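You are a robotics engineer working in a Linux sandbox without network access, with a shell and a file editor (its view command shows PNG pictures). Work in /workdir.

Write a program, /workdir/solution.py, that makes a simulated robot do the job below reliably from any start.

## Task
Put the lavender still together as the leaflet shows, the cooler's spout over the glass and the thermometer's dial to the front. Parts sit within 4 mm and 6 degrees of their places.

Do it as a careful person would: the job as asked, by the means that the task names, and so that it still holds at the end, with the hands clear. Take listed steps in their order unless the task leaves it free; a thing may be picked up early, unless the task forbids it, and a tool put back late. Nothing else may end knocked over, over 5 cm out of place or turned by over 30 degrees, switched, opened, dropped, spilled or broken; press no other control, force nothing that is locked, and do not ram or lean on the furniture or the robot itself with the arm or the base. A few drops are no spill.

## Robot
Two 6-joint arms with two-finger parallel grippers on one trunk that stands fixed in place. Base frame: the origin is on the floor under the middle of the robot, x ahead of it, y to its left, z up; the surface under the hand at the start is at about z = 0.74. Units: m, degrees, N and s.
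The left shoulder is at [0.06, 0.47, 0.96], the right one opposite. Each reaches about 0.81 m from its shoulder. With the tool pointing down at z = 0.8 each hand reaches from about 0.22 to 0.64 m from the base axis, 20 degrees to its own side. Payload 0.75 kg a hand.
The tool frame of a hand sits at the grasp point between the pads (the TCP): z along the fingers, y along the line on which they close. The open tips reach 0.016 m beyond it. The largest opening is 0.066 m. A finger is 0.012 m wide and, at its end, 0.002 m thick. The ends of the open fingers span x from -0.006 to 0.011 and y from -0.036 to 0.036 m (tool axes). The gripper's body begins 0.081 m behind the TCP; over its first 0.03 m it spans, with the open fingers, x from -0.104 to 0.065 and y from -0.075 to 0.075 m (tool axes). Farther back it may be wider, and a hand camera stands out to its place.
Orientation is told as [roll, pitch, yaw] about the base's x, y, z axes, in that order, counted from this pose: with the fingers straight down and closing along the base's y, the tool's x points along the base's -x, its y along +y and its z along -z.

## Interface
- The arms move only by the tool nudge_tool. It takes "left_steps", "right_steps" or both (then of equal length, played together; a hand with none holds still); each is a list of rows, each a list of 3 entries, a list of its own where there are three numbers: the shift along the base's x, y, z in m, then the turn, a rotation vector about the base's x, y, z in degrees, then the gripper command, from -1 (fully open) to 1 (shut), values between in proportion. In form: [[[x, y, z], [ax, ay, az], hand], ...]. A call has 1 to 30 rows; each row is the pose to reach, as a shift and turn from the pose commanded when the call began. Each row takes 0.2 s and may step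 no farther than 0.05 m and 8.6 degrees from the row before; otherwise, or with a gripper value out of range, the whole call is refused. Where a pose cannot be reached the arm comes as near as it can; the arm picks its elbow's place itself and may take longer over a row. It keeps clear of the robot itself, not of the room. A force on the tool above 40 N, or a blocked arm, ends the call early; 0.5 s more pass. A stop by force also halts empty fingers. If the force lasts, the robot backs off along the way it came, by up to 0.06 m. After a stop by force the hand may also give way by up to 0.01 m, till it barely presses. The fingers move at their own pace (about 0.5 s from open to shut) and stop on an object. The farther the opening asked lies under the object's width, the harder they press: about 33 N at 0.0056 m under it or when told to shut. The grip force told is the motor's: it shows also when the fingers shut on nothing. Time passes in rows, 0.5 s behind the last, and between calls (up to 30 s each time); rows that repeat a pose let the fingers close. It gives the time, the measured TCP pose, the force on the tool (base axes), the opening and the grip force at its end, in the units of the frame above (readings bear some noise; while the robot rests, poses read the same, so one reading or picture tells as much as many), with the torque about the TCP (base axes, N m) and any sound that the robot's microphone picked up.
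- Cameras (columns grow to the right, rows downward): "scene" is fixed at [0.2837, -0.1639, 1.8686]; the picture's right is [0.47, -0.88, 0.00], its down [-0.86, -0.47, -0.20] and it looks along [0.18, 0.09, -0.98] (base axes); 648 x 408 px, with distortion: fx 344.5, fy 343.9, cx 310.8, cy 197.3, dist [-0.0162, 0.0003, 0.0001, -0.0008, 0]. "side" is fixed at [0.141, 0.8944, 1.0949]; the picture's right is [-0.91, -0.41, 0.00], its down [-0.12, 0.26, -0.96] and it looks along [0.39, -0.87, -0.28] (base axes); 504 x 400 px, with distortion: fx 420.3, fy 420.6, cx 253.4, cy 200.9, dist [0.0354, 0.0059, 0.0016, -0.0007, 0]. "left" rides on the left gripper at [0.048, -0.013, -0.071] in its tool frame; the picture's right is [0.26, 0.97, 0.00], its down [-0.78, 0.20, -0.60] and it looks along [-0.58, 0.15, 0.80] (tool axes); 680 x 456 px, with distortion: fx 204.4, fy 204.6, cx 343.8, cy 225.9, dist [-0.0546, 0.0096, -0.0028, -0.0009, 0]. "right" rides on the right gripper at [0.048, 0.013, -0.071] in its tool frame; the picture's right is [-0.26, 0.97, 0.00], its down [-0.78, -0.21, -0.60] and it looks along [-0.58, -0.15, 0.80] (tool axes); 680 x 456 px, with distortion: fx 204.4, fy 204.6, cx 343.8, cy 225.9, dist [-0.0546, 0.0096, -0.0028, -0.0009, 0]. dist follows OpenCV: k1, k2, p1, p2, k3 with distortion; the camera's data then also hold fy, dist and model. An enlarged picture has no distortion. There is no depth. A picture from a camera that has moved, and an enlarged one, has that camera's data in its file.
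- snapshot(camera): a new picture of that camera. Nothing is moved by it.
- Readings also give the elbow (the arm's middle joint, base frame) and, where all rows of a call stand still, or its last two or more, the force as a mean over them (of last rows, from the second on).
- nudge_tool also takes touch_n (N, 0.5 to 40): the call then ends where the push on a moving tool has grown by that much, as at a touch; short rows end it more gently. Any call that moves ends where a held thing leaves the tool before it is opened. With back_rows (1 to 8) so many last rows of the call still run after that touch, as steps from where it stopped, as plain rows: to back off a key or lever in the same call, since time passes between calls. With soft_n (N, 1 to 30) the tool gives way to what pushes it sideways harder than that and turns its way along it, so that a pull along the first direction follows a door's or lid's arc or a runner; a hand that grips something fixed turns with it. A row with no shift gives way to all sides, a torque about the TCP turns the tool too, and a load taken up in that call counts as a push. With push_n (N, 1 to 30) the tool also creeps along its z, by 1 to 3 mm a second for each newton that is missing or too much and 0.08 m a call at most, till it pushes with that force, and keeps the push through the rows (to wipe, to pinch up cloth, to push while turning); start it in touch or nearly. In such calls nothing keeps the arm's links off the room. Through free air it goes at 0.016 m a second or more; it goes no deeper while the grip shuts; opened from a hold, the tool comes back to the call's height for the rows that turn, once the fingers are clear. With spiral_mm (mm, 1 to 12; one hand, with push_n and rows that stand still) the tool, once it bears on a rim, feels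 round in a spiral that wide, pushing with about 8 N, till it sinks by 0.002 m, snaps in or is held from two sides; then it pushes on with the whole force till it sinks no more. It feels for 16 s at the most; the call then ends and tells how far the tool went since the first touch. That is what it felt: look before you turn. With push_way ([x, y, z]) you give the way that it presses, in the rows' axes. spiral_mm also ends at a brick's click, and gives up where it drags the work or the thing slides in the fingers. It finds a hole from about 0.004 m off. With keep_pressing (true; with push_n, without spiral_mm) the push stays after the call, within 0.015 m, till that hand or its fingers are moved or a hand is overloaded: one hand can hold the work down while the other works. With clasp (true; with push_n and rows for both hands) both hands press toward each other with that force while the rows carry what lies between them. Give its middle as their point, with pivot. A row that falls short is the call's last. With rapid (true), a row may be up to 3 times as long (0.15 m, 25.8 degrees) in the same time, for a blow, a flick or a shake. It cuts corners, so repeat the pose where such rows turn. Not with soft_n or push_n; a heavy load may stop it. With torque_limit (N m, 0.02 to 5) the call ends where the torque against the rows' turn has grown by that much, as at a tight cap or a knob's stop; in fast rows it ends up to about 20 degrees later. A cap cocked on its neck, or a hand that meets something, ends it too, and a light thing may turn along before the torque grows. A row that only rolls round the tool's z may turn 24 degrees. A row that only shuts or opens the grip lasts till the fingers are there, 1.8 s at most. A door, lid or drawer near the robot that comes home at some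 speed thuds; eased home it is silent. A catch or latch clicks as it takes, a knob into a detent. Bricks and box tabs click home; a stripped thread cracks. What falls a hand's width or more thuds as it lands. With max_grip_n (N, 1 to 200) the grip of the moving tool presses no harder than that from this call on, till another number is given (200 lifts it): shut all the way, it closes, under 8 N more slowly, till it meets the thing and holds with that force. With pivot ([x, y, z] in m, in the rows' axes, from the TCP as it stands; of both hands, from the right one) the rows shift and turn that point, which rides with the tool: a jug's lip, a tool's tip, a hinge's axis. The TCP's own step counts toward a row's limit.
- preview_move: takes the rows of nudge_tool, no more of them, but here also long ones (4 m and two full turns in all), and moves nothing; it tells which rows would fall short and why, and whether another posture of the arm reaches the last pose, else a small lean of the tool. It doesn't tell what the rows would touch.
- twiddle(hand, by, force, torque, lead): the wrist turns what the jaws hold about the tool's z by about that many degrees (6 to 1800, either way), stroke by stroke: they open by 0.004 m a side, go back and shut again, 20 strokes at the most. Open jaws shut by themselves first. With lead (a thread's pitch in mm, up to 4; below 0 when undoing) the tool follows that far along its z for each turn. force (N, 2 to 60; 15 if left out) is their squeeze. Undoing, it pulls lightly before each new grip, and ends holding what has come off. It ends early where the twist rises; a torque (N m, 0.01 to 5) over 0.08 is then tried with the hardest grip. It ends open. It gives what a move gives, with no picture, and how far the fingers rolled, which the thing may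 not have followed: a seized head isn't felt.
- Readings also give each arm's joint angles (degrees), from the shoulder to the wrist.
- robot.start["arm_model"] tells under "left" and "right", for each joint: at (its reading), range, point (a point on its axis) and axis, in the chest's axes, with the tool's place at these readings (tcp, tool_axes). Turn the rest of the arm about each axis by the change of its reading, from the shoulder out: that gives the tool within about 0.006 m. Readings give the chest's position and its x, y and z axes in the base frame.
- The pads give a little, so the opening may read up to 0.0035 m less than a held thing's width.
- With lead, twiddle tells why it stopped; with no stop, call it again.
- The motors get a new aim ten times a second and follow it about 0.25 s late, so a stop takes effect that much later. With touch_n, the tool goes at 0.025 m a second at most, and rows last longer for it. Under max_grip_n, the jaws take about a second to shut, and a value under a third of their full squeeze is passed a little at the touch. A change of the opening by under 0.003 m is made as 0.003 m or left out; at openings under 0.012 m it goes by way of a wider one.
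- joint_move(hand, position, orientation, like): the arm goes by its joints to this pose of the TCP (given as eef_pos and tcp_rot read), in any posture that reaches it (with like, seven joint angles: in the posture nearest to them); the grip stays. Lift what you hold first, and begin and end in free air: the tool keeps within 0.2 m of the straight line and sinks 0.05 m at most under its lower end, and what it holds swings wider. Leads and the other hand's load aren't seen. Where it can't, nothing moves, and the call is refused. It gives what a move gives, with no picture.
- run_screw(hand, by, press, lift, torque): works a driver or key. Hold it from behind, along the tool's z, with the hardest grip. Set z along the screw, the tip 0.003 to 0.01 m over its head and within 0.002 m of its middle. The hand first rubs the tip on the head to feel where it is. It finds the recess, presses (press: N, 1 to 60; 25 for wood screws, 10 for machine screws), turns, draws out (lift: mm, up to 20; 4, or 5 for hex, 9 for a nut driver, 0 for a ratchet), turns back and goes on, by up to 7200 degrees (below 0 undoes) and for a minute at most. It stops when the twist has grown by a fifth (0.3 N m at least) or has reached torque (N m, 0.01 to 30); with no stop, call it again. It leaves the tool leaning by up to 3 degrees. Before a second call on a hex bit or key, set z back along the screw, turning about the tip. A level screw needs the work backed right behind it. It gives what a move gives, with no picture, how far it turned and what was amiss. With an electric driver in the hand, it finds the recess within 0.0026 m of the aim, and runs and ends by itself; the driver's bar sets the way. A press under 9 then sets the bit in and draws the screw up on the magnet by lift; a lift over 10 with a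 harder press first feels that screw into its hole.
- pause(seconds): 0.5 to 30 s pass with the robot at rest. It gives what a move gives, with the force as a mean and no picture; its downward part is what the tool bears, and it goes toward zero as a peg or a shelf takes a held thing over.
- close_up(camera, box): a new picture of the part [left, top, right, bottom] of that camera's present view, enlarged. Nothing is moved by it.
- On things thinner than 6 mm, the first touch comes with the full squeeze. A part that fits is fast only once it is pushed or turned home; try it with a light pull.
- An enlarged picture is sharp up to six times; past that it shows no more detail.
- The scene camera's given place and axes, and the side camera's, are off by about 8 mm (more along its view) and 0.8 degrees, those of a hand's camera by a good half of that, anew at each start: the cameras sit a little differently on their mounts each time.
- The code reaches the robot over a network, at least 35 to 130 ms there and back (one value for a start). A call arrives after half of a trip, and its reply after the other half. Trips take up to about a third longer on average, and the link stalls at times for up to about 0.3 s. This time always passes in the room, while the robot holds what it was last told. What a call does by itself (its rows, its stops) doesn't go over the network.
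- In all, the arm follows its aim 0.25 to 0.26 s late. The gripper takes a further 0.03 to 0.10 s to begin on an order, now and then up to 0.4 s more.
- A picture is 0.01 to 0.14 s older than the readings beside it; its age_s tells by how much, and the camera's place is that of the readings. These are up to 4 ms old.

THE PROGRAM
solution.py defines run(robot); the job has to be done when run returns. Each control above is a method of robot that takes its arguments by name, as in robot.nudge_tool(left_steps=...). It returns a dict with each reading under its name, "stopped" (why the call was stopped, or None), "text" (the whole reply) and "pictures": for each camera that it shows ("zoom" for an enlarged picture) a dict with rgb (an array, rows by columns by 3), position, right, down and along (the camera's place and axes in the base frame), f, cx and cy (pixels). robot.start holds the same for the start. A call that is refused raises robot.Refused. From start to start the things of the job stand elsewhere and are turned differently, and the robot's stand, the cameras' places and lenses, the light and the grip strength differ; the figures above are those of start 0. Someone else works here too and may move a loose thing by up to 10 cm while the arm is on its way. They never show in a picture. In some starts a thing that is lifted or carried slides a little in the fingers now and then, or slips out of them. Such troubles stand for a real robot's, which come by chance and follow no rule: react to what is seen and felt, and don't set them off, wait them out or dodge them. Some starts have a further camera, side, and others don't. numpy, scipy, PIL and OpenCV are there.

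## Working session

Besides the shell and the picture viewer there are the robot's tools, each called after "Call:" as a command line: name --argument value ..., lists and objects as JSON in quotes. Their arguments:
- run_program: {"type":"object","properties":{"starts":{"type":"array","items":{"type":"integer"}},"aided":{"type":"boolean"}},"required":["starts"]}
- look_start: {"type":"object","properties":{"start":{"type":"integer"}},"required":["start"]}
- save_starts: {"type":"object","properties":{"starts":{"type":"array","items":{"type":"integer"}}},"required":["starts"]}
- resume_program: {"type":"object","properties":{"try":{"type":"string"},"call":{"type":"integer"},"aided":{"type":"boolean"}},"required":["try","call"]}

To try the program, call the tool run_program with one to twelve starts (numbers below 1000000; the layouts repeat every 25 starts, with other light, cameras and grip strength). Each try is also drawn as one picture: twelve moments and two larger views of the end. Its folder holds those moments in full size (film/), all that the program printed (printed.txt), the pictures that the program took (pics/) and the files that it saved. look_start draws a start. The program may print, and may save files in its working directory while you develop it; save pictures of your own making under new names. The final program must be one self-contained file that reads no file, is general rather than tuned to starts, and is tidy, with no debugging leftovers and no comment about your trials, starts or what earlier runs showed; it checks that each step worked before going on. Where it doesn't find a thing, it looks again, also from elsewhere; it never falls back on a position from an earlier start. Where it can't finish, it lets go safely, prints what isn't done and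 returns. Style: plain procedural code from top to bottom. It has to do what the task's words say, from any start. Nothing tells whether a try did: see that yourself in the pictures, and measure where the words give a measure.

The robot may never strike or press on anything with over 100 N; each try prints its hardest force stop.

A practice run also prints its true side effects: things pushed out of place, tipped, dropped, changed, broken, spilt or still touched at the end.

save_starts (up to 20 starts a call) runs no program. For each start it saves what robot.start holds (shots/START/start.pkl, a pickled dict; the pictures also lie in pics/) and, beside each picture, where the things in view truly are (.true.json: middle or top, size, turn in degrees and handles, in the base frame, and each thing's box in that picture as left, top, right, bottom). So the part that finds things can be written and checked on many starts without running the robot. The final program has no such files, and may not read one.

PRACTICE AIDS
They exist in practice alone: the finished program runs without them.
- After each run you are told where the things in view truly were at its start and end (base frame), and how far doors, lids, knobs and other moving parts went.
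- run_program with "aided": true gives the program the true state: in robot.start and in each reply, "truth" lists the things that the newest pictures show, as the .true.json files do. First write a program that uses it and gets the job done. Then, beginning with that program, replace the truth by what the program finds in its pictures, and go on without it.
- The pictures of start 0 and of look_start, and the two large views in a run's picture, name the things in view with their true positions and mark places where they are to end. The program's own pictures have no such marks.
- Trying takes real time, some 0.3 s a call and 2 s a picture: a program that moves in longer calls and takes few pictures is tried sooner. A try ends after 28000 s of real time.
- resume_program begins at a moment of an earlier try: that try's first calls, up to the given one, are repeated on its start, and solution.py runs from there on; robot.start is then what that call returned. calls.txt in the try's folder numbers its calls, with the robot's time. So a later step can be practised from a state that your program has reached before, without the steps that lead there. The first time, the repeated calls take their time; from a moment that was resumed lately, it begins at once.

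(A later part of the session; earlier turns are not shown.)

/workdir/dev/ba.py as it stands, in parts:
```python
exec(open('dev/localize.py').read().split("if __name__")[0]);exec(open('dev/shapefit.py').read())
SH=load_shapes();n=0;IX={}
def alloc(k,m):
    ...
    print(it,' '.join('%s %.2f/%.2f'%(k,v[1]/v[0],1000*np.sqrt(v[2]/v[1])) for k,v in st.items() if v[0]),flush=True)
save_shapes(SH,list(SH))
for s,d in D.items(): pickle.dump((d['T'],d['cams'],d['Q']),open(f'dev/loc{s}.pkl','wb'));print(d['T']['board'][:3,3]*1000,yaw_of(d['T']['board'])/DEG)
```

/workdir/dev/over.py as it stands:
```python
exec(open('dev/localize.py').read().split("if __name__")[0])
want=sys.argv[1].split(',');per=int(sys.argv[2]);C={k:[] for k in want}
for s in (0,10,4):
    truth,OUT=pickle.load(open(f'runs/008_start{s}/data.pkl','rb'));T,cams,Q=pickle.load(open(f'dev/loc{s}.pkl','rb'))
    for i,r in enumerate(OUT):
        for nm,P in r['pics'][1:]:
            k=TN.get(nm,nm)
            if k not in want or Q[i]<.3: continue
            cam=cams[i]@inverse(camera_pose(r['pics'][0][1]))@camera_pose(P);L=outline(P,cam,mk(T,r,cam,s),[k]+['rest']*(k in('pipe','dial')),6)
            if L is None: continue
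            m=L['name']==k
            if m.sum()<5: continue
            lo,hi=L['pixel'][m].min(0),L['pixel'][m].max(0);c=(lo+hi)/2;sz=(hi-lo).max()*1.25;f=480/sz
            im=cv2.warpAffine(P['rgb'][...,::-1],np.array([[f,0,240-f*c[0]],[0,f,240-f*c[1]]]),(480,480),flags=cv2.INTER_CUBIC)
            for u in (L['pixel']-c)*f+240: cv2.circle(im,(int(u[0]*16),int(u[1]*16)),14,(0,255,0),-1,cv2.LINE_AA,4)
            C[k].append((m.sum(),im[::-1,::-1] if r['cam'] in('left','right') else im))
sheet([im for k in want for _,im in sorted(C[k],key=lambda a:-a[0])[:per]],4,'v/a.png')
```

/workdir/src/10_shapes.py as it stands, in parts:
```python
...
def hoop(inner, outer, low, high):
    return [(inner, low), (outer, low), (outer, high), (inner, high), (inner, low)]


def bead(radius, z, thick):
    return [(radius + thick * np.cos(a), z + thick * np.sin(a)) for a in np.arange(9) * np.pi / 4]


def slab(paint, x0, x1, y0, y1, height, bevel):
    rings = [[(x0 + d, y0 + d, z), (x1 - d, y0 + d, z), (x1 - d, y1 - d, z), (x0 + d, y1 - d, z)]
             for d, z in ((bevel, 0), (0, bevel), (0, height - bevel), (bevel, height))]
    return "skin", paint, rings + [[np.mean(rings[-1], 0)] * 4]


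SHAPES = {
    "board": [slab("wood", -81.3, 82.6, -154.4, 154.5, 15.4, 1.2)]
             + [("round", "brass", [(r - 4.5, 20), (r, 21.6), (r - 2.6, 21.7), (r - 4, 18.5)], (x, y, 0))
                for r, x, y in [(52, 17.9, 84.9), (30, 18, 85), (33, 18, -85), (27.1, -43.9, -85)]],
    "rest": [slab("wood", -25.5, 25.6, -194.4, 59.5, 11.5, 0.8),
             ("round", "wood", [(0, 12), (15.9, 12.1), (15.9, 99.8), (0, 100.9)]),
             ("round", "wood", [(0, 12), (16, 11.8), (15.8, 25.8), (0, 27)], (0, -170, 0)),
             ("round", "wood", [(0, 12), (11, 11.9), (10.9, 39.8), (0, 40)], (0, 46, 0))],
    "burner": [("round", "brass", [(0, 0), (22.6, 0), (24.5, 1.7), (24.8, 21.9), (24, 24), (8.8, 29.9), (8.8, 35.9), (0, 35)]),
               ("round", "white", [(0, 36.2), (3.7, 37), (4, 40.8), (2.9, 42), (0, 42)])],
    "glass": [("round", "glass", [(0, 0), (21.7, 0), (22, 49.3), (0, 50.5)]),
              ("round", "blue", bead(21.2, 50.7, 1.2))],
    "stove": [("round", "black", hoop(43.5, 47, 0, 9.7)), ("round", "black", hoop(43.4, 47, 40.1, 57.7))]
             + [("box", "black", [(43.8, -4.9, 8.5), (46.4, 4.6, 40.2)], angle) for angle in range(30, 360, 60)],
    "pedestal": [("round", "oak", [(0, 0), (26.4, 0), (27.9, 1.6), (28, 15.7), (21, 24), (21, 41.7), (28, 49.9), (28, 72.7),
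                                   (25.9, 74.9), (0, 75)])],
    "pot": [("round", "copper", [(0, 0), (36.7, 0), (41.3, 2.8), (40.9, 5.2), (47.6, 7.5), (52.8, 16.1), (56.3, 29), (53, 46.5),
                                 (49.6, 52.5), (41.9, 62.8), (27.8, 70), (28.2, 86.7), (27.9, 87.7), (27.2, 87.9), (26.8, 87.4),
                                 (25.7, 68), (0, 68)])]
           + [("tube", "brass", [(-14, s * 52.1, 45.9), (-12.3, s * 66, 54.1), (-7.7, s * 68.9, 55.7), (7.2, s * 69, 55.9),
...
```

```bash
cd /workdir && sed -n 36,70p src/10_shapes.py; python dev/over.py pot,dome,bucket,column,coil,sieve 2
```

```text
                                   (25.9, 74.9), (0, 75)])],
    "pot": [("round", "copper", [(0, 0), (36.7, 0), (41.3, 2.8), (40.9, 5.2), (47.6, 7.5), (52.8, 16.1), (56.3, 29), (53, 46.5),
                                 (49.6, 52.5), (41.9, 62.8), (27.8, 70), (28.2, 86.7), (27.9, 87.7), (27.2, 87.9), (26.8, 87.4),
                                 (25.7, 68), (0, 68)])]
           + [("tube", "brass", [(-14, s * 52.1, 45.9), (-12.3, s * 66, 54.1), (-7.7, s * 68.9, 55.7), (7.2, s * 69, 55.9),
                                 (12.1, s * 66.1, 54.1), (14.3, s * 52.1, 46)], 2.4) for s in (-1, 1)],
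    "bucket": [("round", "copper", [(0, 0), (36, 0), (35.8, 3.9), (39.8, 5.5), (43.8, 82), (45, 83.7), (43.4, 85),
                                    (42.7, 83.1), (38, 10), (0, 10)]),
               ("round", "brass", bead(41.3, 29.9, 0.9)),
               ("tube", "brass", [(-39.8, 0, 17.8), (-57.7, 0, 16.3), (-61.6, 0, 13), (-62.1, 0, 4)], 3.4)],
    "column": [("round", "copper", [(20, 0), (22.6, 0), (23.7, 2.2), (24.6, 6.8), (27.8, 7.7), (27.8, 46.8), (28.9, 48.9),
                                    (27.4, 49.9), (26.9, 49.7), (25.7, 10), (20.4, 10), (20, 0)]),
               ("round", "brass", bead(28.1, 20.2, 0.8))],
    "coil": [("round", "copper", hoop(20, 27.4, 0, 4.9)),
             ("tube", "copper", [(23.9 * np.cos(a), 23.9 * np.sin(a), 10.5 + a * 1.7) for a in np.arange(81) * np.pi / 8]
              + [(22, 0, 64.5), (0, 0, 77.6)], 3.3),
             ("round", "brass", [(0, 87.1), (10.9, 87.7), (11.5, 104.6), (9.5, 104.9), (8.8, 102.9), (8, 92), (0, 92)])],
    "sieve": [("round", "steel", [(0, 0), (23.4, 0), (23.5, 27.8), (0, 28)]),
              ("round", "lavender", [(0, 28), (22, 27.9), (19.9, 30), (0, 31)]),
              ("round", "brass", [(0, 30), (2.8, 29.7), (3, 47.5), (5.8, 47.6), (5.8, 60.5), (4.9, 61.3), (0, 61.8)])],
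    "dome": [("round", "copper", [(0, 0), (22.6, 0), (23.6, 2.1), (24.8, 6.5), (27.8, 7.6), (28.5, 12.6), (38, 22.1), (41.8, 34),
                                  (37.3, 48.2), (25.3, 58.8), (10.7, 69), (11, 85.7), (9.6, 85.6), (9, 72), (0, 72)]),
             ("round", "brass", bead(11.1, 85.1, 0.8))],
    "pipe": [("round", "copper", [(0, 104), (8.8, 103.6), (8.8, 133.7), (0, 134.3)]),
             ("round", "brass", [(0, 101), (10.1, 100.8), (11, 103.2), (0, 103.8)]),
             ("round", "brass", [(0, 28), (10.2, 27), (10.8, 29.3), (0, 30.5)], (0, -169.9, 0)),
             ("tube", "copper", [(0, 0, 118.4), (0, -65.9, 137.2), (0, -77.9, 137.3), (0, -88.5, 134.2), (0, -151.7, 107.3),
                                 (0, -163, 96.4), (0, -169.7, 80.8), (0, -170, 28.9)], 5.9)],
    "dial": [("disc", "brass", [(0, -6), (15.1, -6.1), (15.9, -5.1), (15.8, 5.3), (15.2, 5.8), (0, 6)], (0, 0, 60.8)),
             ("disc", "white", [(0, -6.4), (14, -6.5), (14.1, -6.2), (0, -6)], (0, 0, 60.8)),
             ("round", "brass", [(0, 40.5), (5.7, 40.8), (6.2, 45.8), (0, 46)])],
}

# A finger's cross sections from the hand to the tip: z, x from, x to, y from, y to (tool axes, hand shut).
FINGER = [(-75, -16.4, 20.8, 6.8, 25.1), (-58.7, -16.2, 20.9, 6.9, 25.2), (-54.4, -23.5, 27.6, 6.5, 24.9),
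```

View /workdir/v/a.png

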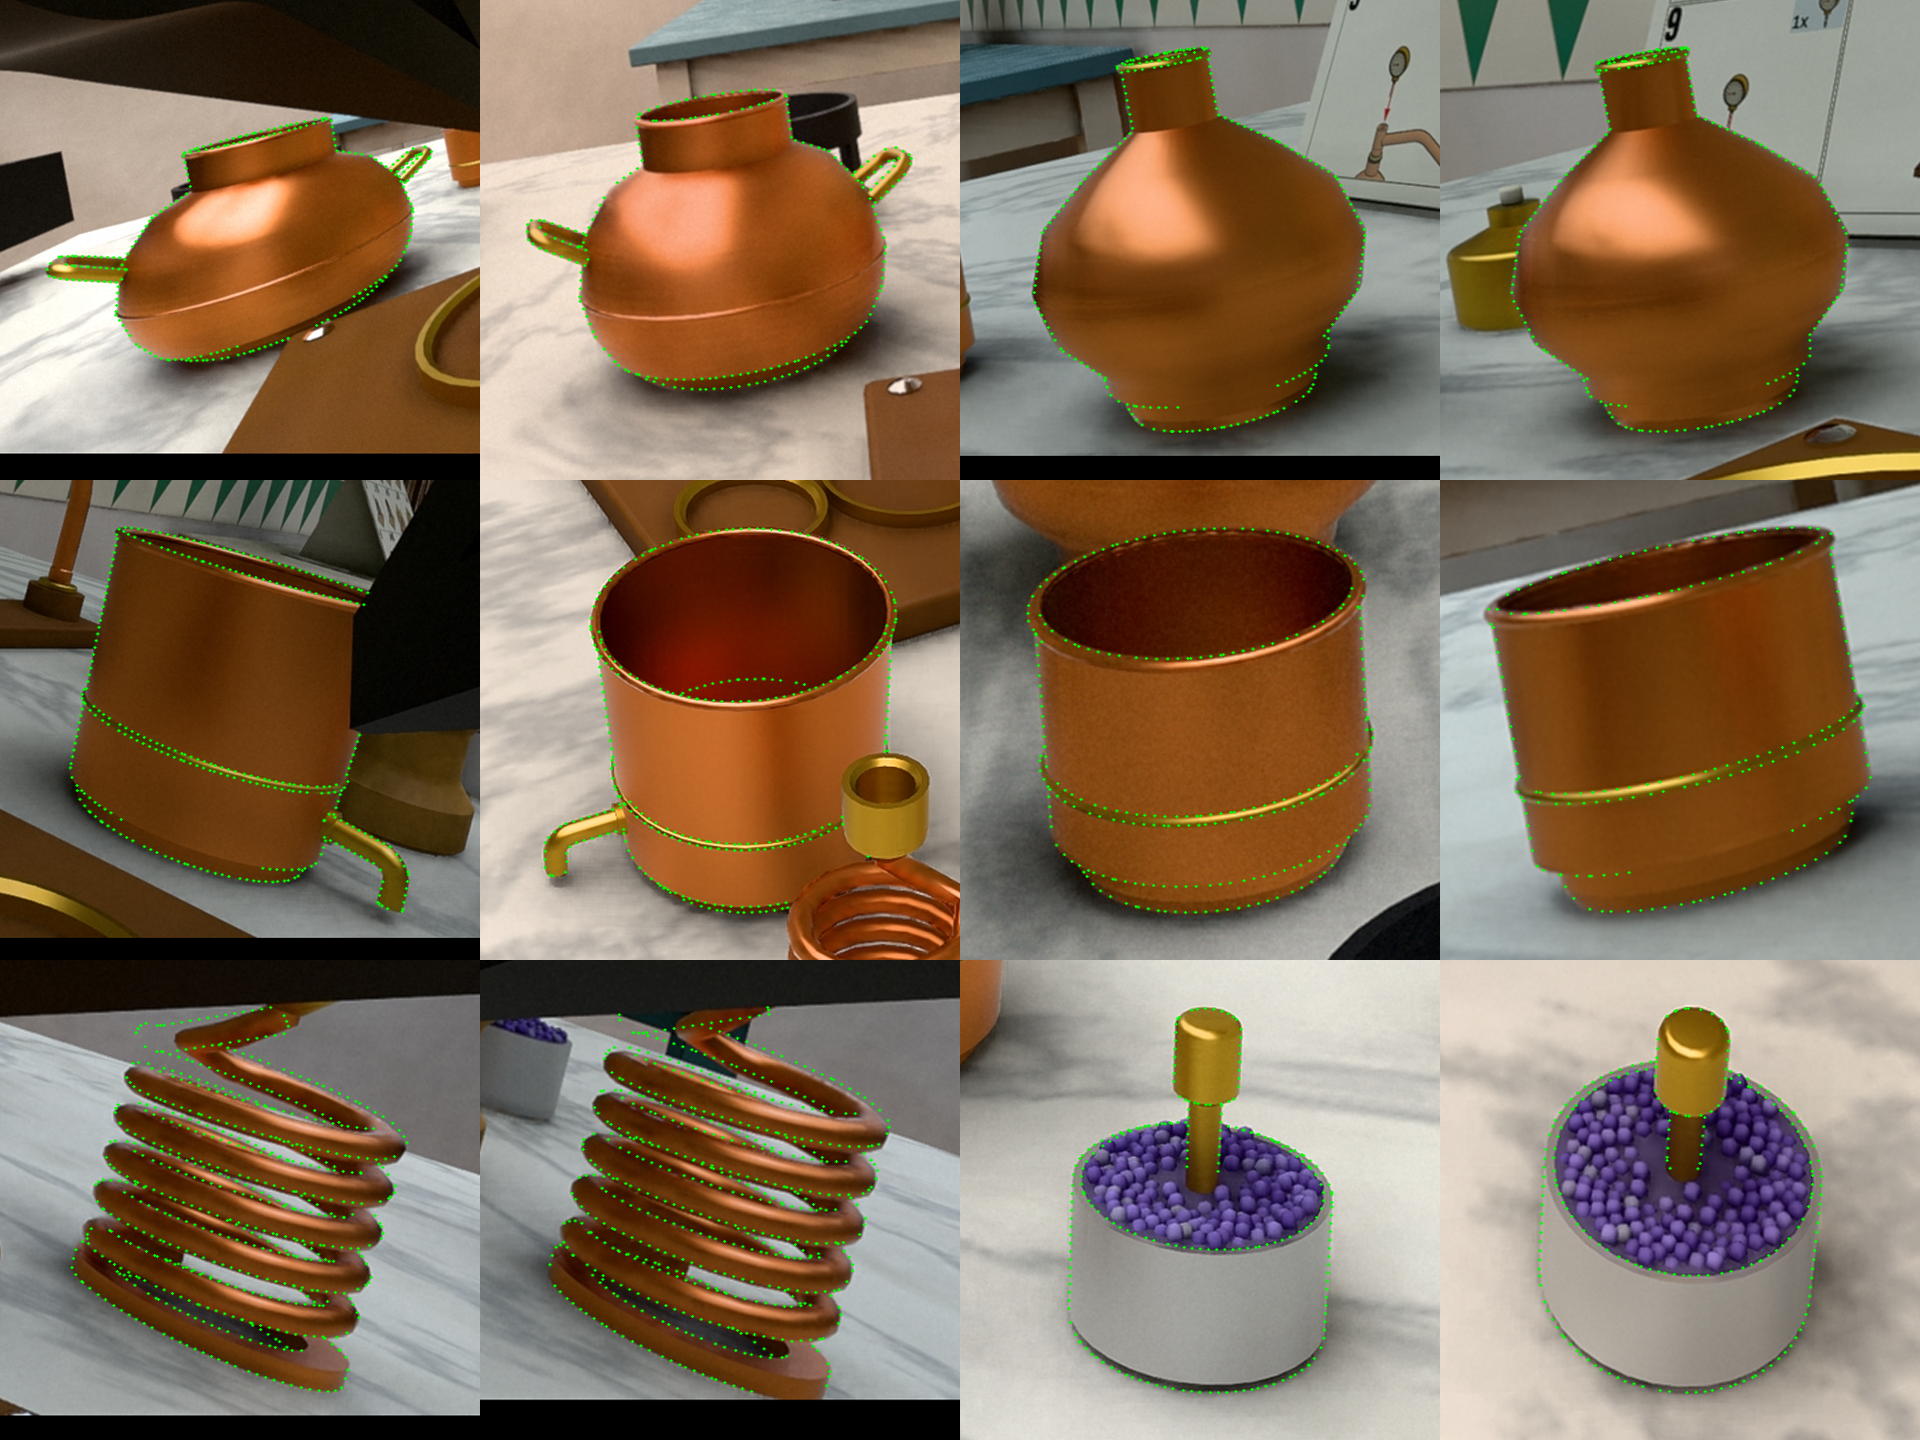

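```bash
cd /workdir && python - <<'E'
s=open('src/10_shapes.py').read()
a=s.index('SHAPES = {');b=s.index('# A finger')
s=s[:a]+'''SHAPES = {
    "board": [slab("wood", -82, 82, -154.5, 154.5, 15.6, 1.2)]
    + [("round", "brass", [(r - 4.3, 19.6), (r, 21.7), (r - 2.3, 21.8), (r - 4.3, 19.6)], (x, y, 0))
       for r, x, y in [(52, 18, 85), (30, 18, 85), (33, 18, -85), (27, -44, -85)]],
    "rest": [slab("wood", -25.6, 25.6, -194.5, 59.5, 11.7, 0.8),
             ("round", "wood", [(0, 12), (16, 12), (16, 100), (0, 100)]),
             ("round", "wood", [(0, 12), (16, 12), (16, 26), (0, 26)], (0, -170, 0)),
             ("round", "wood", [(0, 12), (11, 12), (11, 40), (0, 40)], (0, 46, 0))],
    "burner": [("round", "brass", [(0, 0), (23, 0), (24.7, 1.7), (24.8, 22), (24, 24), (8.9, 30), (8.9, 36), (0, 36)]),
               ("round", "white", [(0, 36), (3.9, 36), (3.9, 41), (2.9, 42), (0, 42)])],
    "glass": [("round", "glass", [(0, 0), (21.8, 0), (22, 49.5), (0, 49.5)]), ("round", "blue", bead(21.2, 50.7, 1.2))],
    "stove": [("round", "black", hoop(43.4, 47, 0, 9.8)), ("round", "black", hoop(43.4, 47, 40, 57.8))]
    + [("box", "black", [(43.7, -4.8, 9), (46.5, 4.8, 40.2)], angle) for angle in range(30, 360, 60)],
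    "pedestal": [("round", "oak", [(0, 0), (26.5, 0), (28, 1.6), (28, 15.8), (21, 24), (21, 41.8), (28, 50), (28, 72.8),
                                   (26, 75), (0, 75)])],
    "pot": [("round", "copper", [(0, 0), (37.5, 0), (41, 2.6), (41, 5.2), (47.4, 7.3), (52.7, 16), (56, 29), (53, 46.3),
                                 (49.6, 52.5), (41.9, 62.8), (27.8, 70), (28, 86.8), (27.9, 87.7), (27.2, 88),
                                 (26.6, 87.4), (25.7, 68), (0, 68)])]
    + [("tube", "brass", [(-14, s * 52, 46), (-12.2, s * 66, 54), (-7.4, s * 69, 55.8), (7.4, s * 69, 55.8),
                          (12.2, s * 66, 54), (14, s * 52, 46)], 2.4) for s in (-1, 1)],
    "bucket": [("round", "copper", [(0, 0), (36, 0), (36.3, 3.5), (39.8, 5.5), (43.8, 82), (44.9, 83.7), (43.4, 85),
                                    (42.6, 83.2), (38, 10), (0, 10)]),
               ("round", "brass", bead(41.3, 30, 0.9)),
               ("tube", "brass", [(-39.8, 0, 17.8), (-57.7, 0, 16.3), (-61.6, 0, 13), (-62, 0, 4)], 3.4)],
    "column": [("round", "copper", [(20, 0), (22.6, 0), (23.8, 2.1), (24.4, 6.8), (27.8, 7.6), (27.8, 47), (28.8, 49),
                                    (27.4, 50), (26.7, 49.6), (25.7, 10), (20, 10), (20, 0)]),
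               ("round", "brass", bead(28, 20.2, 0.8))],
    "coil": [("round", "copper", hoop(20, 27.4, 0, 5)),
             ("tube", "copper", [(24 * np.cos(a), 24 * np.sin(a), 10.5 + 10.3 * a / 2 / np.pi) for a in np.arange(79) * np.pi / 8]
              + [(14, -8, 68), (0, 0, 80)], 3.3),
             ("round", "brass", [(0, 87.5), (11, 87.5), (11, 105), (9.5, 105), (8, 103), (8, 92), (0, 92)])],
    "sieve": [("round", "steel", [(0, 0), (23.5, 0), (23.5, 28), (0, 28)]),
              ("round", "lavender", [(0, 28), (22, 28), (20, 30), (0, 31)]),
              ("round", "brass", [(0, 30), (3, 30), (3, 47.5), (5.9, 47.6), (5.9, 60.5), (4.9, 61.6), (0, 61.8)])],
    "dome": [("round", "copper", [(0, 0), (22.6, 0), (23.8, 2.1), (24.4, 6.6), (27.8, 7.6), (28.6, 12.6), (38, 22),
                                  (41.8, 34), (37.3, 48.2), (25.3, 58.8), (10.8, 69), (11, 85.7), (9.6, 85.7), (9, 72),
                                  (0, 72)]),
             ("round", "brass", bead(11, 85.1, 0.8))],
    "pipe": [("round", "copper", [(0, 103), (8.9, 103), (8.9, 133.8), (0, 133.8)]),
             ("round", "brass", [(0, 100.3), (10.8, 100.3), (10.8, 103), (0, 103)]),
             ("round", "brass", [(0, 26.5), (10.8, 26.5), (10.8, 29.2), (0, 29.2)], (0, -170, 0)),
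             ("tube", "copper", [(0, 0, 118.4), (0, -66, 137.2), (0, -78, 137.3), (0, -88.5, 134.2), (0, -151.7, 107.3),
                                 (0, -163, 96.4), (0, -169.7, 80.8), (0, -170, 29)], 5.9)],
    "dial": [("disc", "brass", [(0, -6), (15.1, -6), (15.9, -5.1), (15.9, 5.1), (15.1, 6), (0, 6)], (0, 0, 60.8)),
             ("disc", "white", [(0, -6.4), (14, -6.4), (14, -6), (0, -6)], (0, 0, 60.8)),
             ("round", "brass", [(0, 40.3), (5.9, 40.3), (5.9, 45.8), (0, 45.8)])],
}

'''+s[b:]
open('src/10_shapes.py','w').write(s)
E
cp src/10_shapes.py dev/shapes_v3.py; python dev/over.py coil,pipe,dial 4
```

```text
(no output)
```

View /workdir/v/a.png

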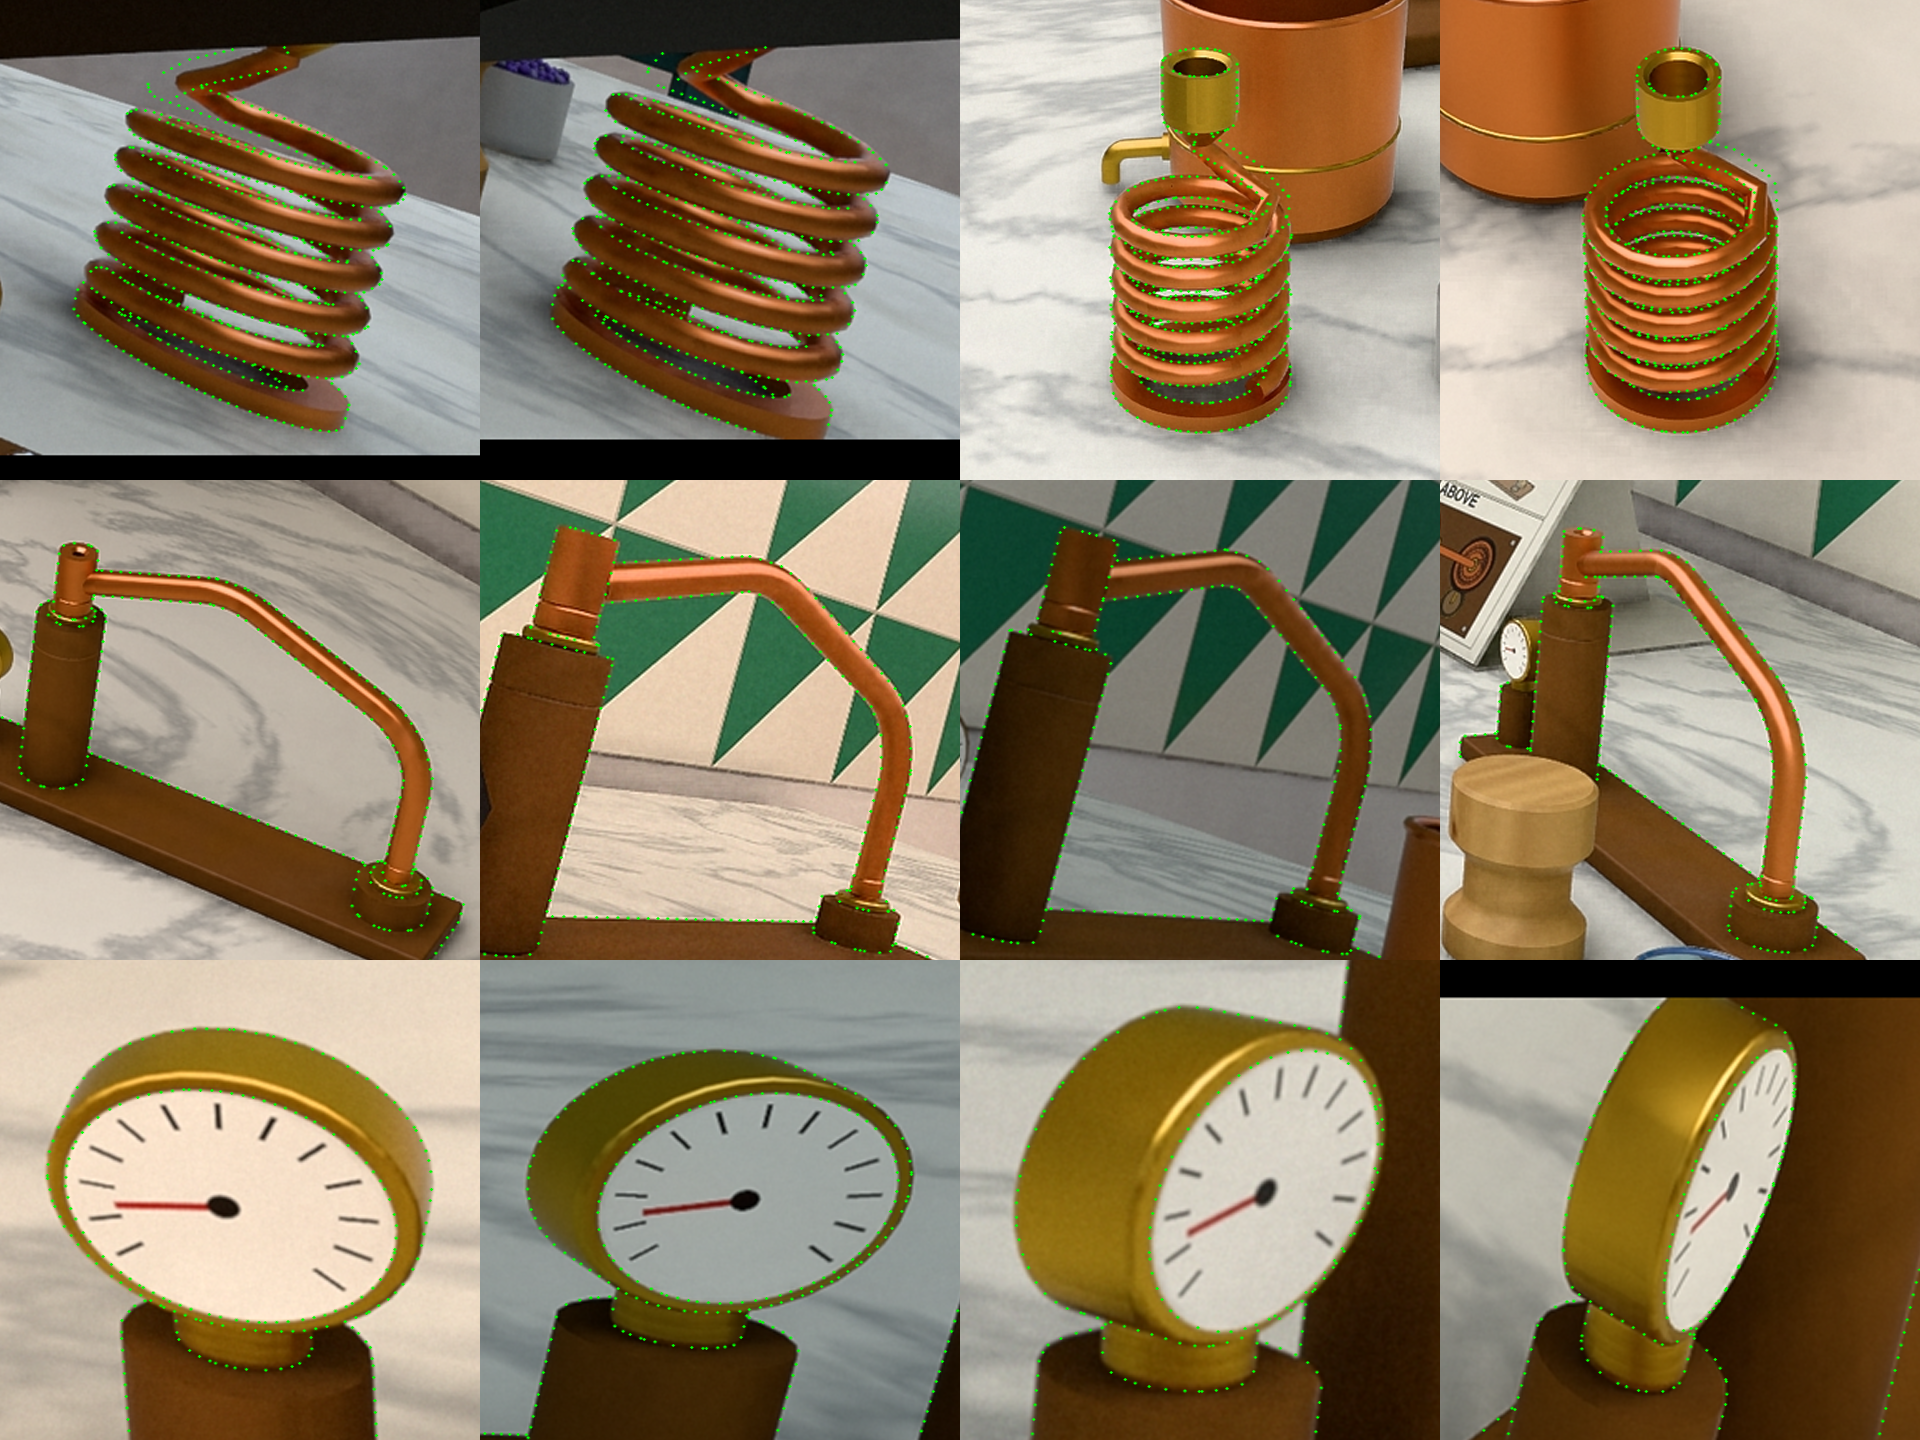

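```bash
cd /workdir && sed -i 's/np.arange(79)/np.arange(77)/; s/\[(14, -8, 68), (0, 0, 80)\]/[(0.5, -21, 67), (0, 0, 81)]/' src/10_shapes.py && sed -i 's#10.3 \* a / 2 / np.pi#103 * a / np.pi / 20#' src/10_shapes.py && sed -i "s/save_shapes(SH,list(SH))/save_shapes(SH,os.environ.get('SAVE','').split(','))/; s/^SH=load_shapes();/import os\nSH=load_shapes()\nfor k,s in SH.items():\n    if k not in os.environ.get('SAVE',''): s.sig=s.sig*.05\n/" dev/ba.py && SAVE=coil python dev/ba.py "[(2,),(1.5,),(1,),(.7,),(.5,),(.4,)]" | tail -4 && grep -A4 '"coil"' src/10_shapes.py && python dev/over.py coil 8
```

```text
5 board 0.82/0.19 rest 0.74/0.15 burner 0.79/0.20 glass 0.74/0.29 stove 0.72/0.17 pedestal 0.85/0.14 pot 0.75/0.27 bucket 0.76/0.21 column 0.75/0.21 coil 0.67/0.23 sieve 0.70/0.24 dome 0.74/0.25 pipe 0.83/0.24 dial 0.80/0.20
[512.05   0.09 740.  ] 0.006395330341295229
[512.07   0.12 740.  ] -0.0164692868449532
[512.16   0.12 740.  ] -0.029511858324216458
    "coil": [("round", "copper", hoop(20, 27.4, 0, 4.9)),
             ("tube", "copper", [(23.9 * np.cos(a), 24 * np.sin(a), 10.5 + 103.8 * a / np.pi / 20) for a in np.arange(77) * np.pi / 8]
              + [(2.8, -20.1, 66.8), (0, 0, 79.9)], 3.3),
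             ("round", "brass", [(0, 87.5), (10.9, 87.8), (11.5, 104.7), (9.5, 104.9), (8.5, 102.9), (8, 92), (0, 92)])],
    "sieve": [("round", "steel", [(0, 0), (23.5, 0), (23.5, 28), (0, 28)]),
```

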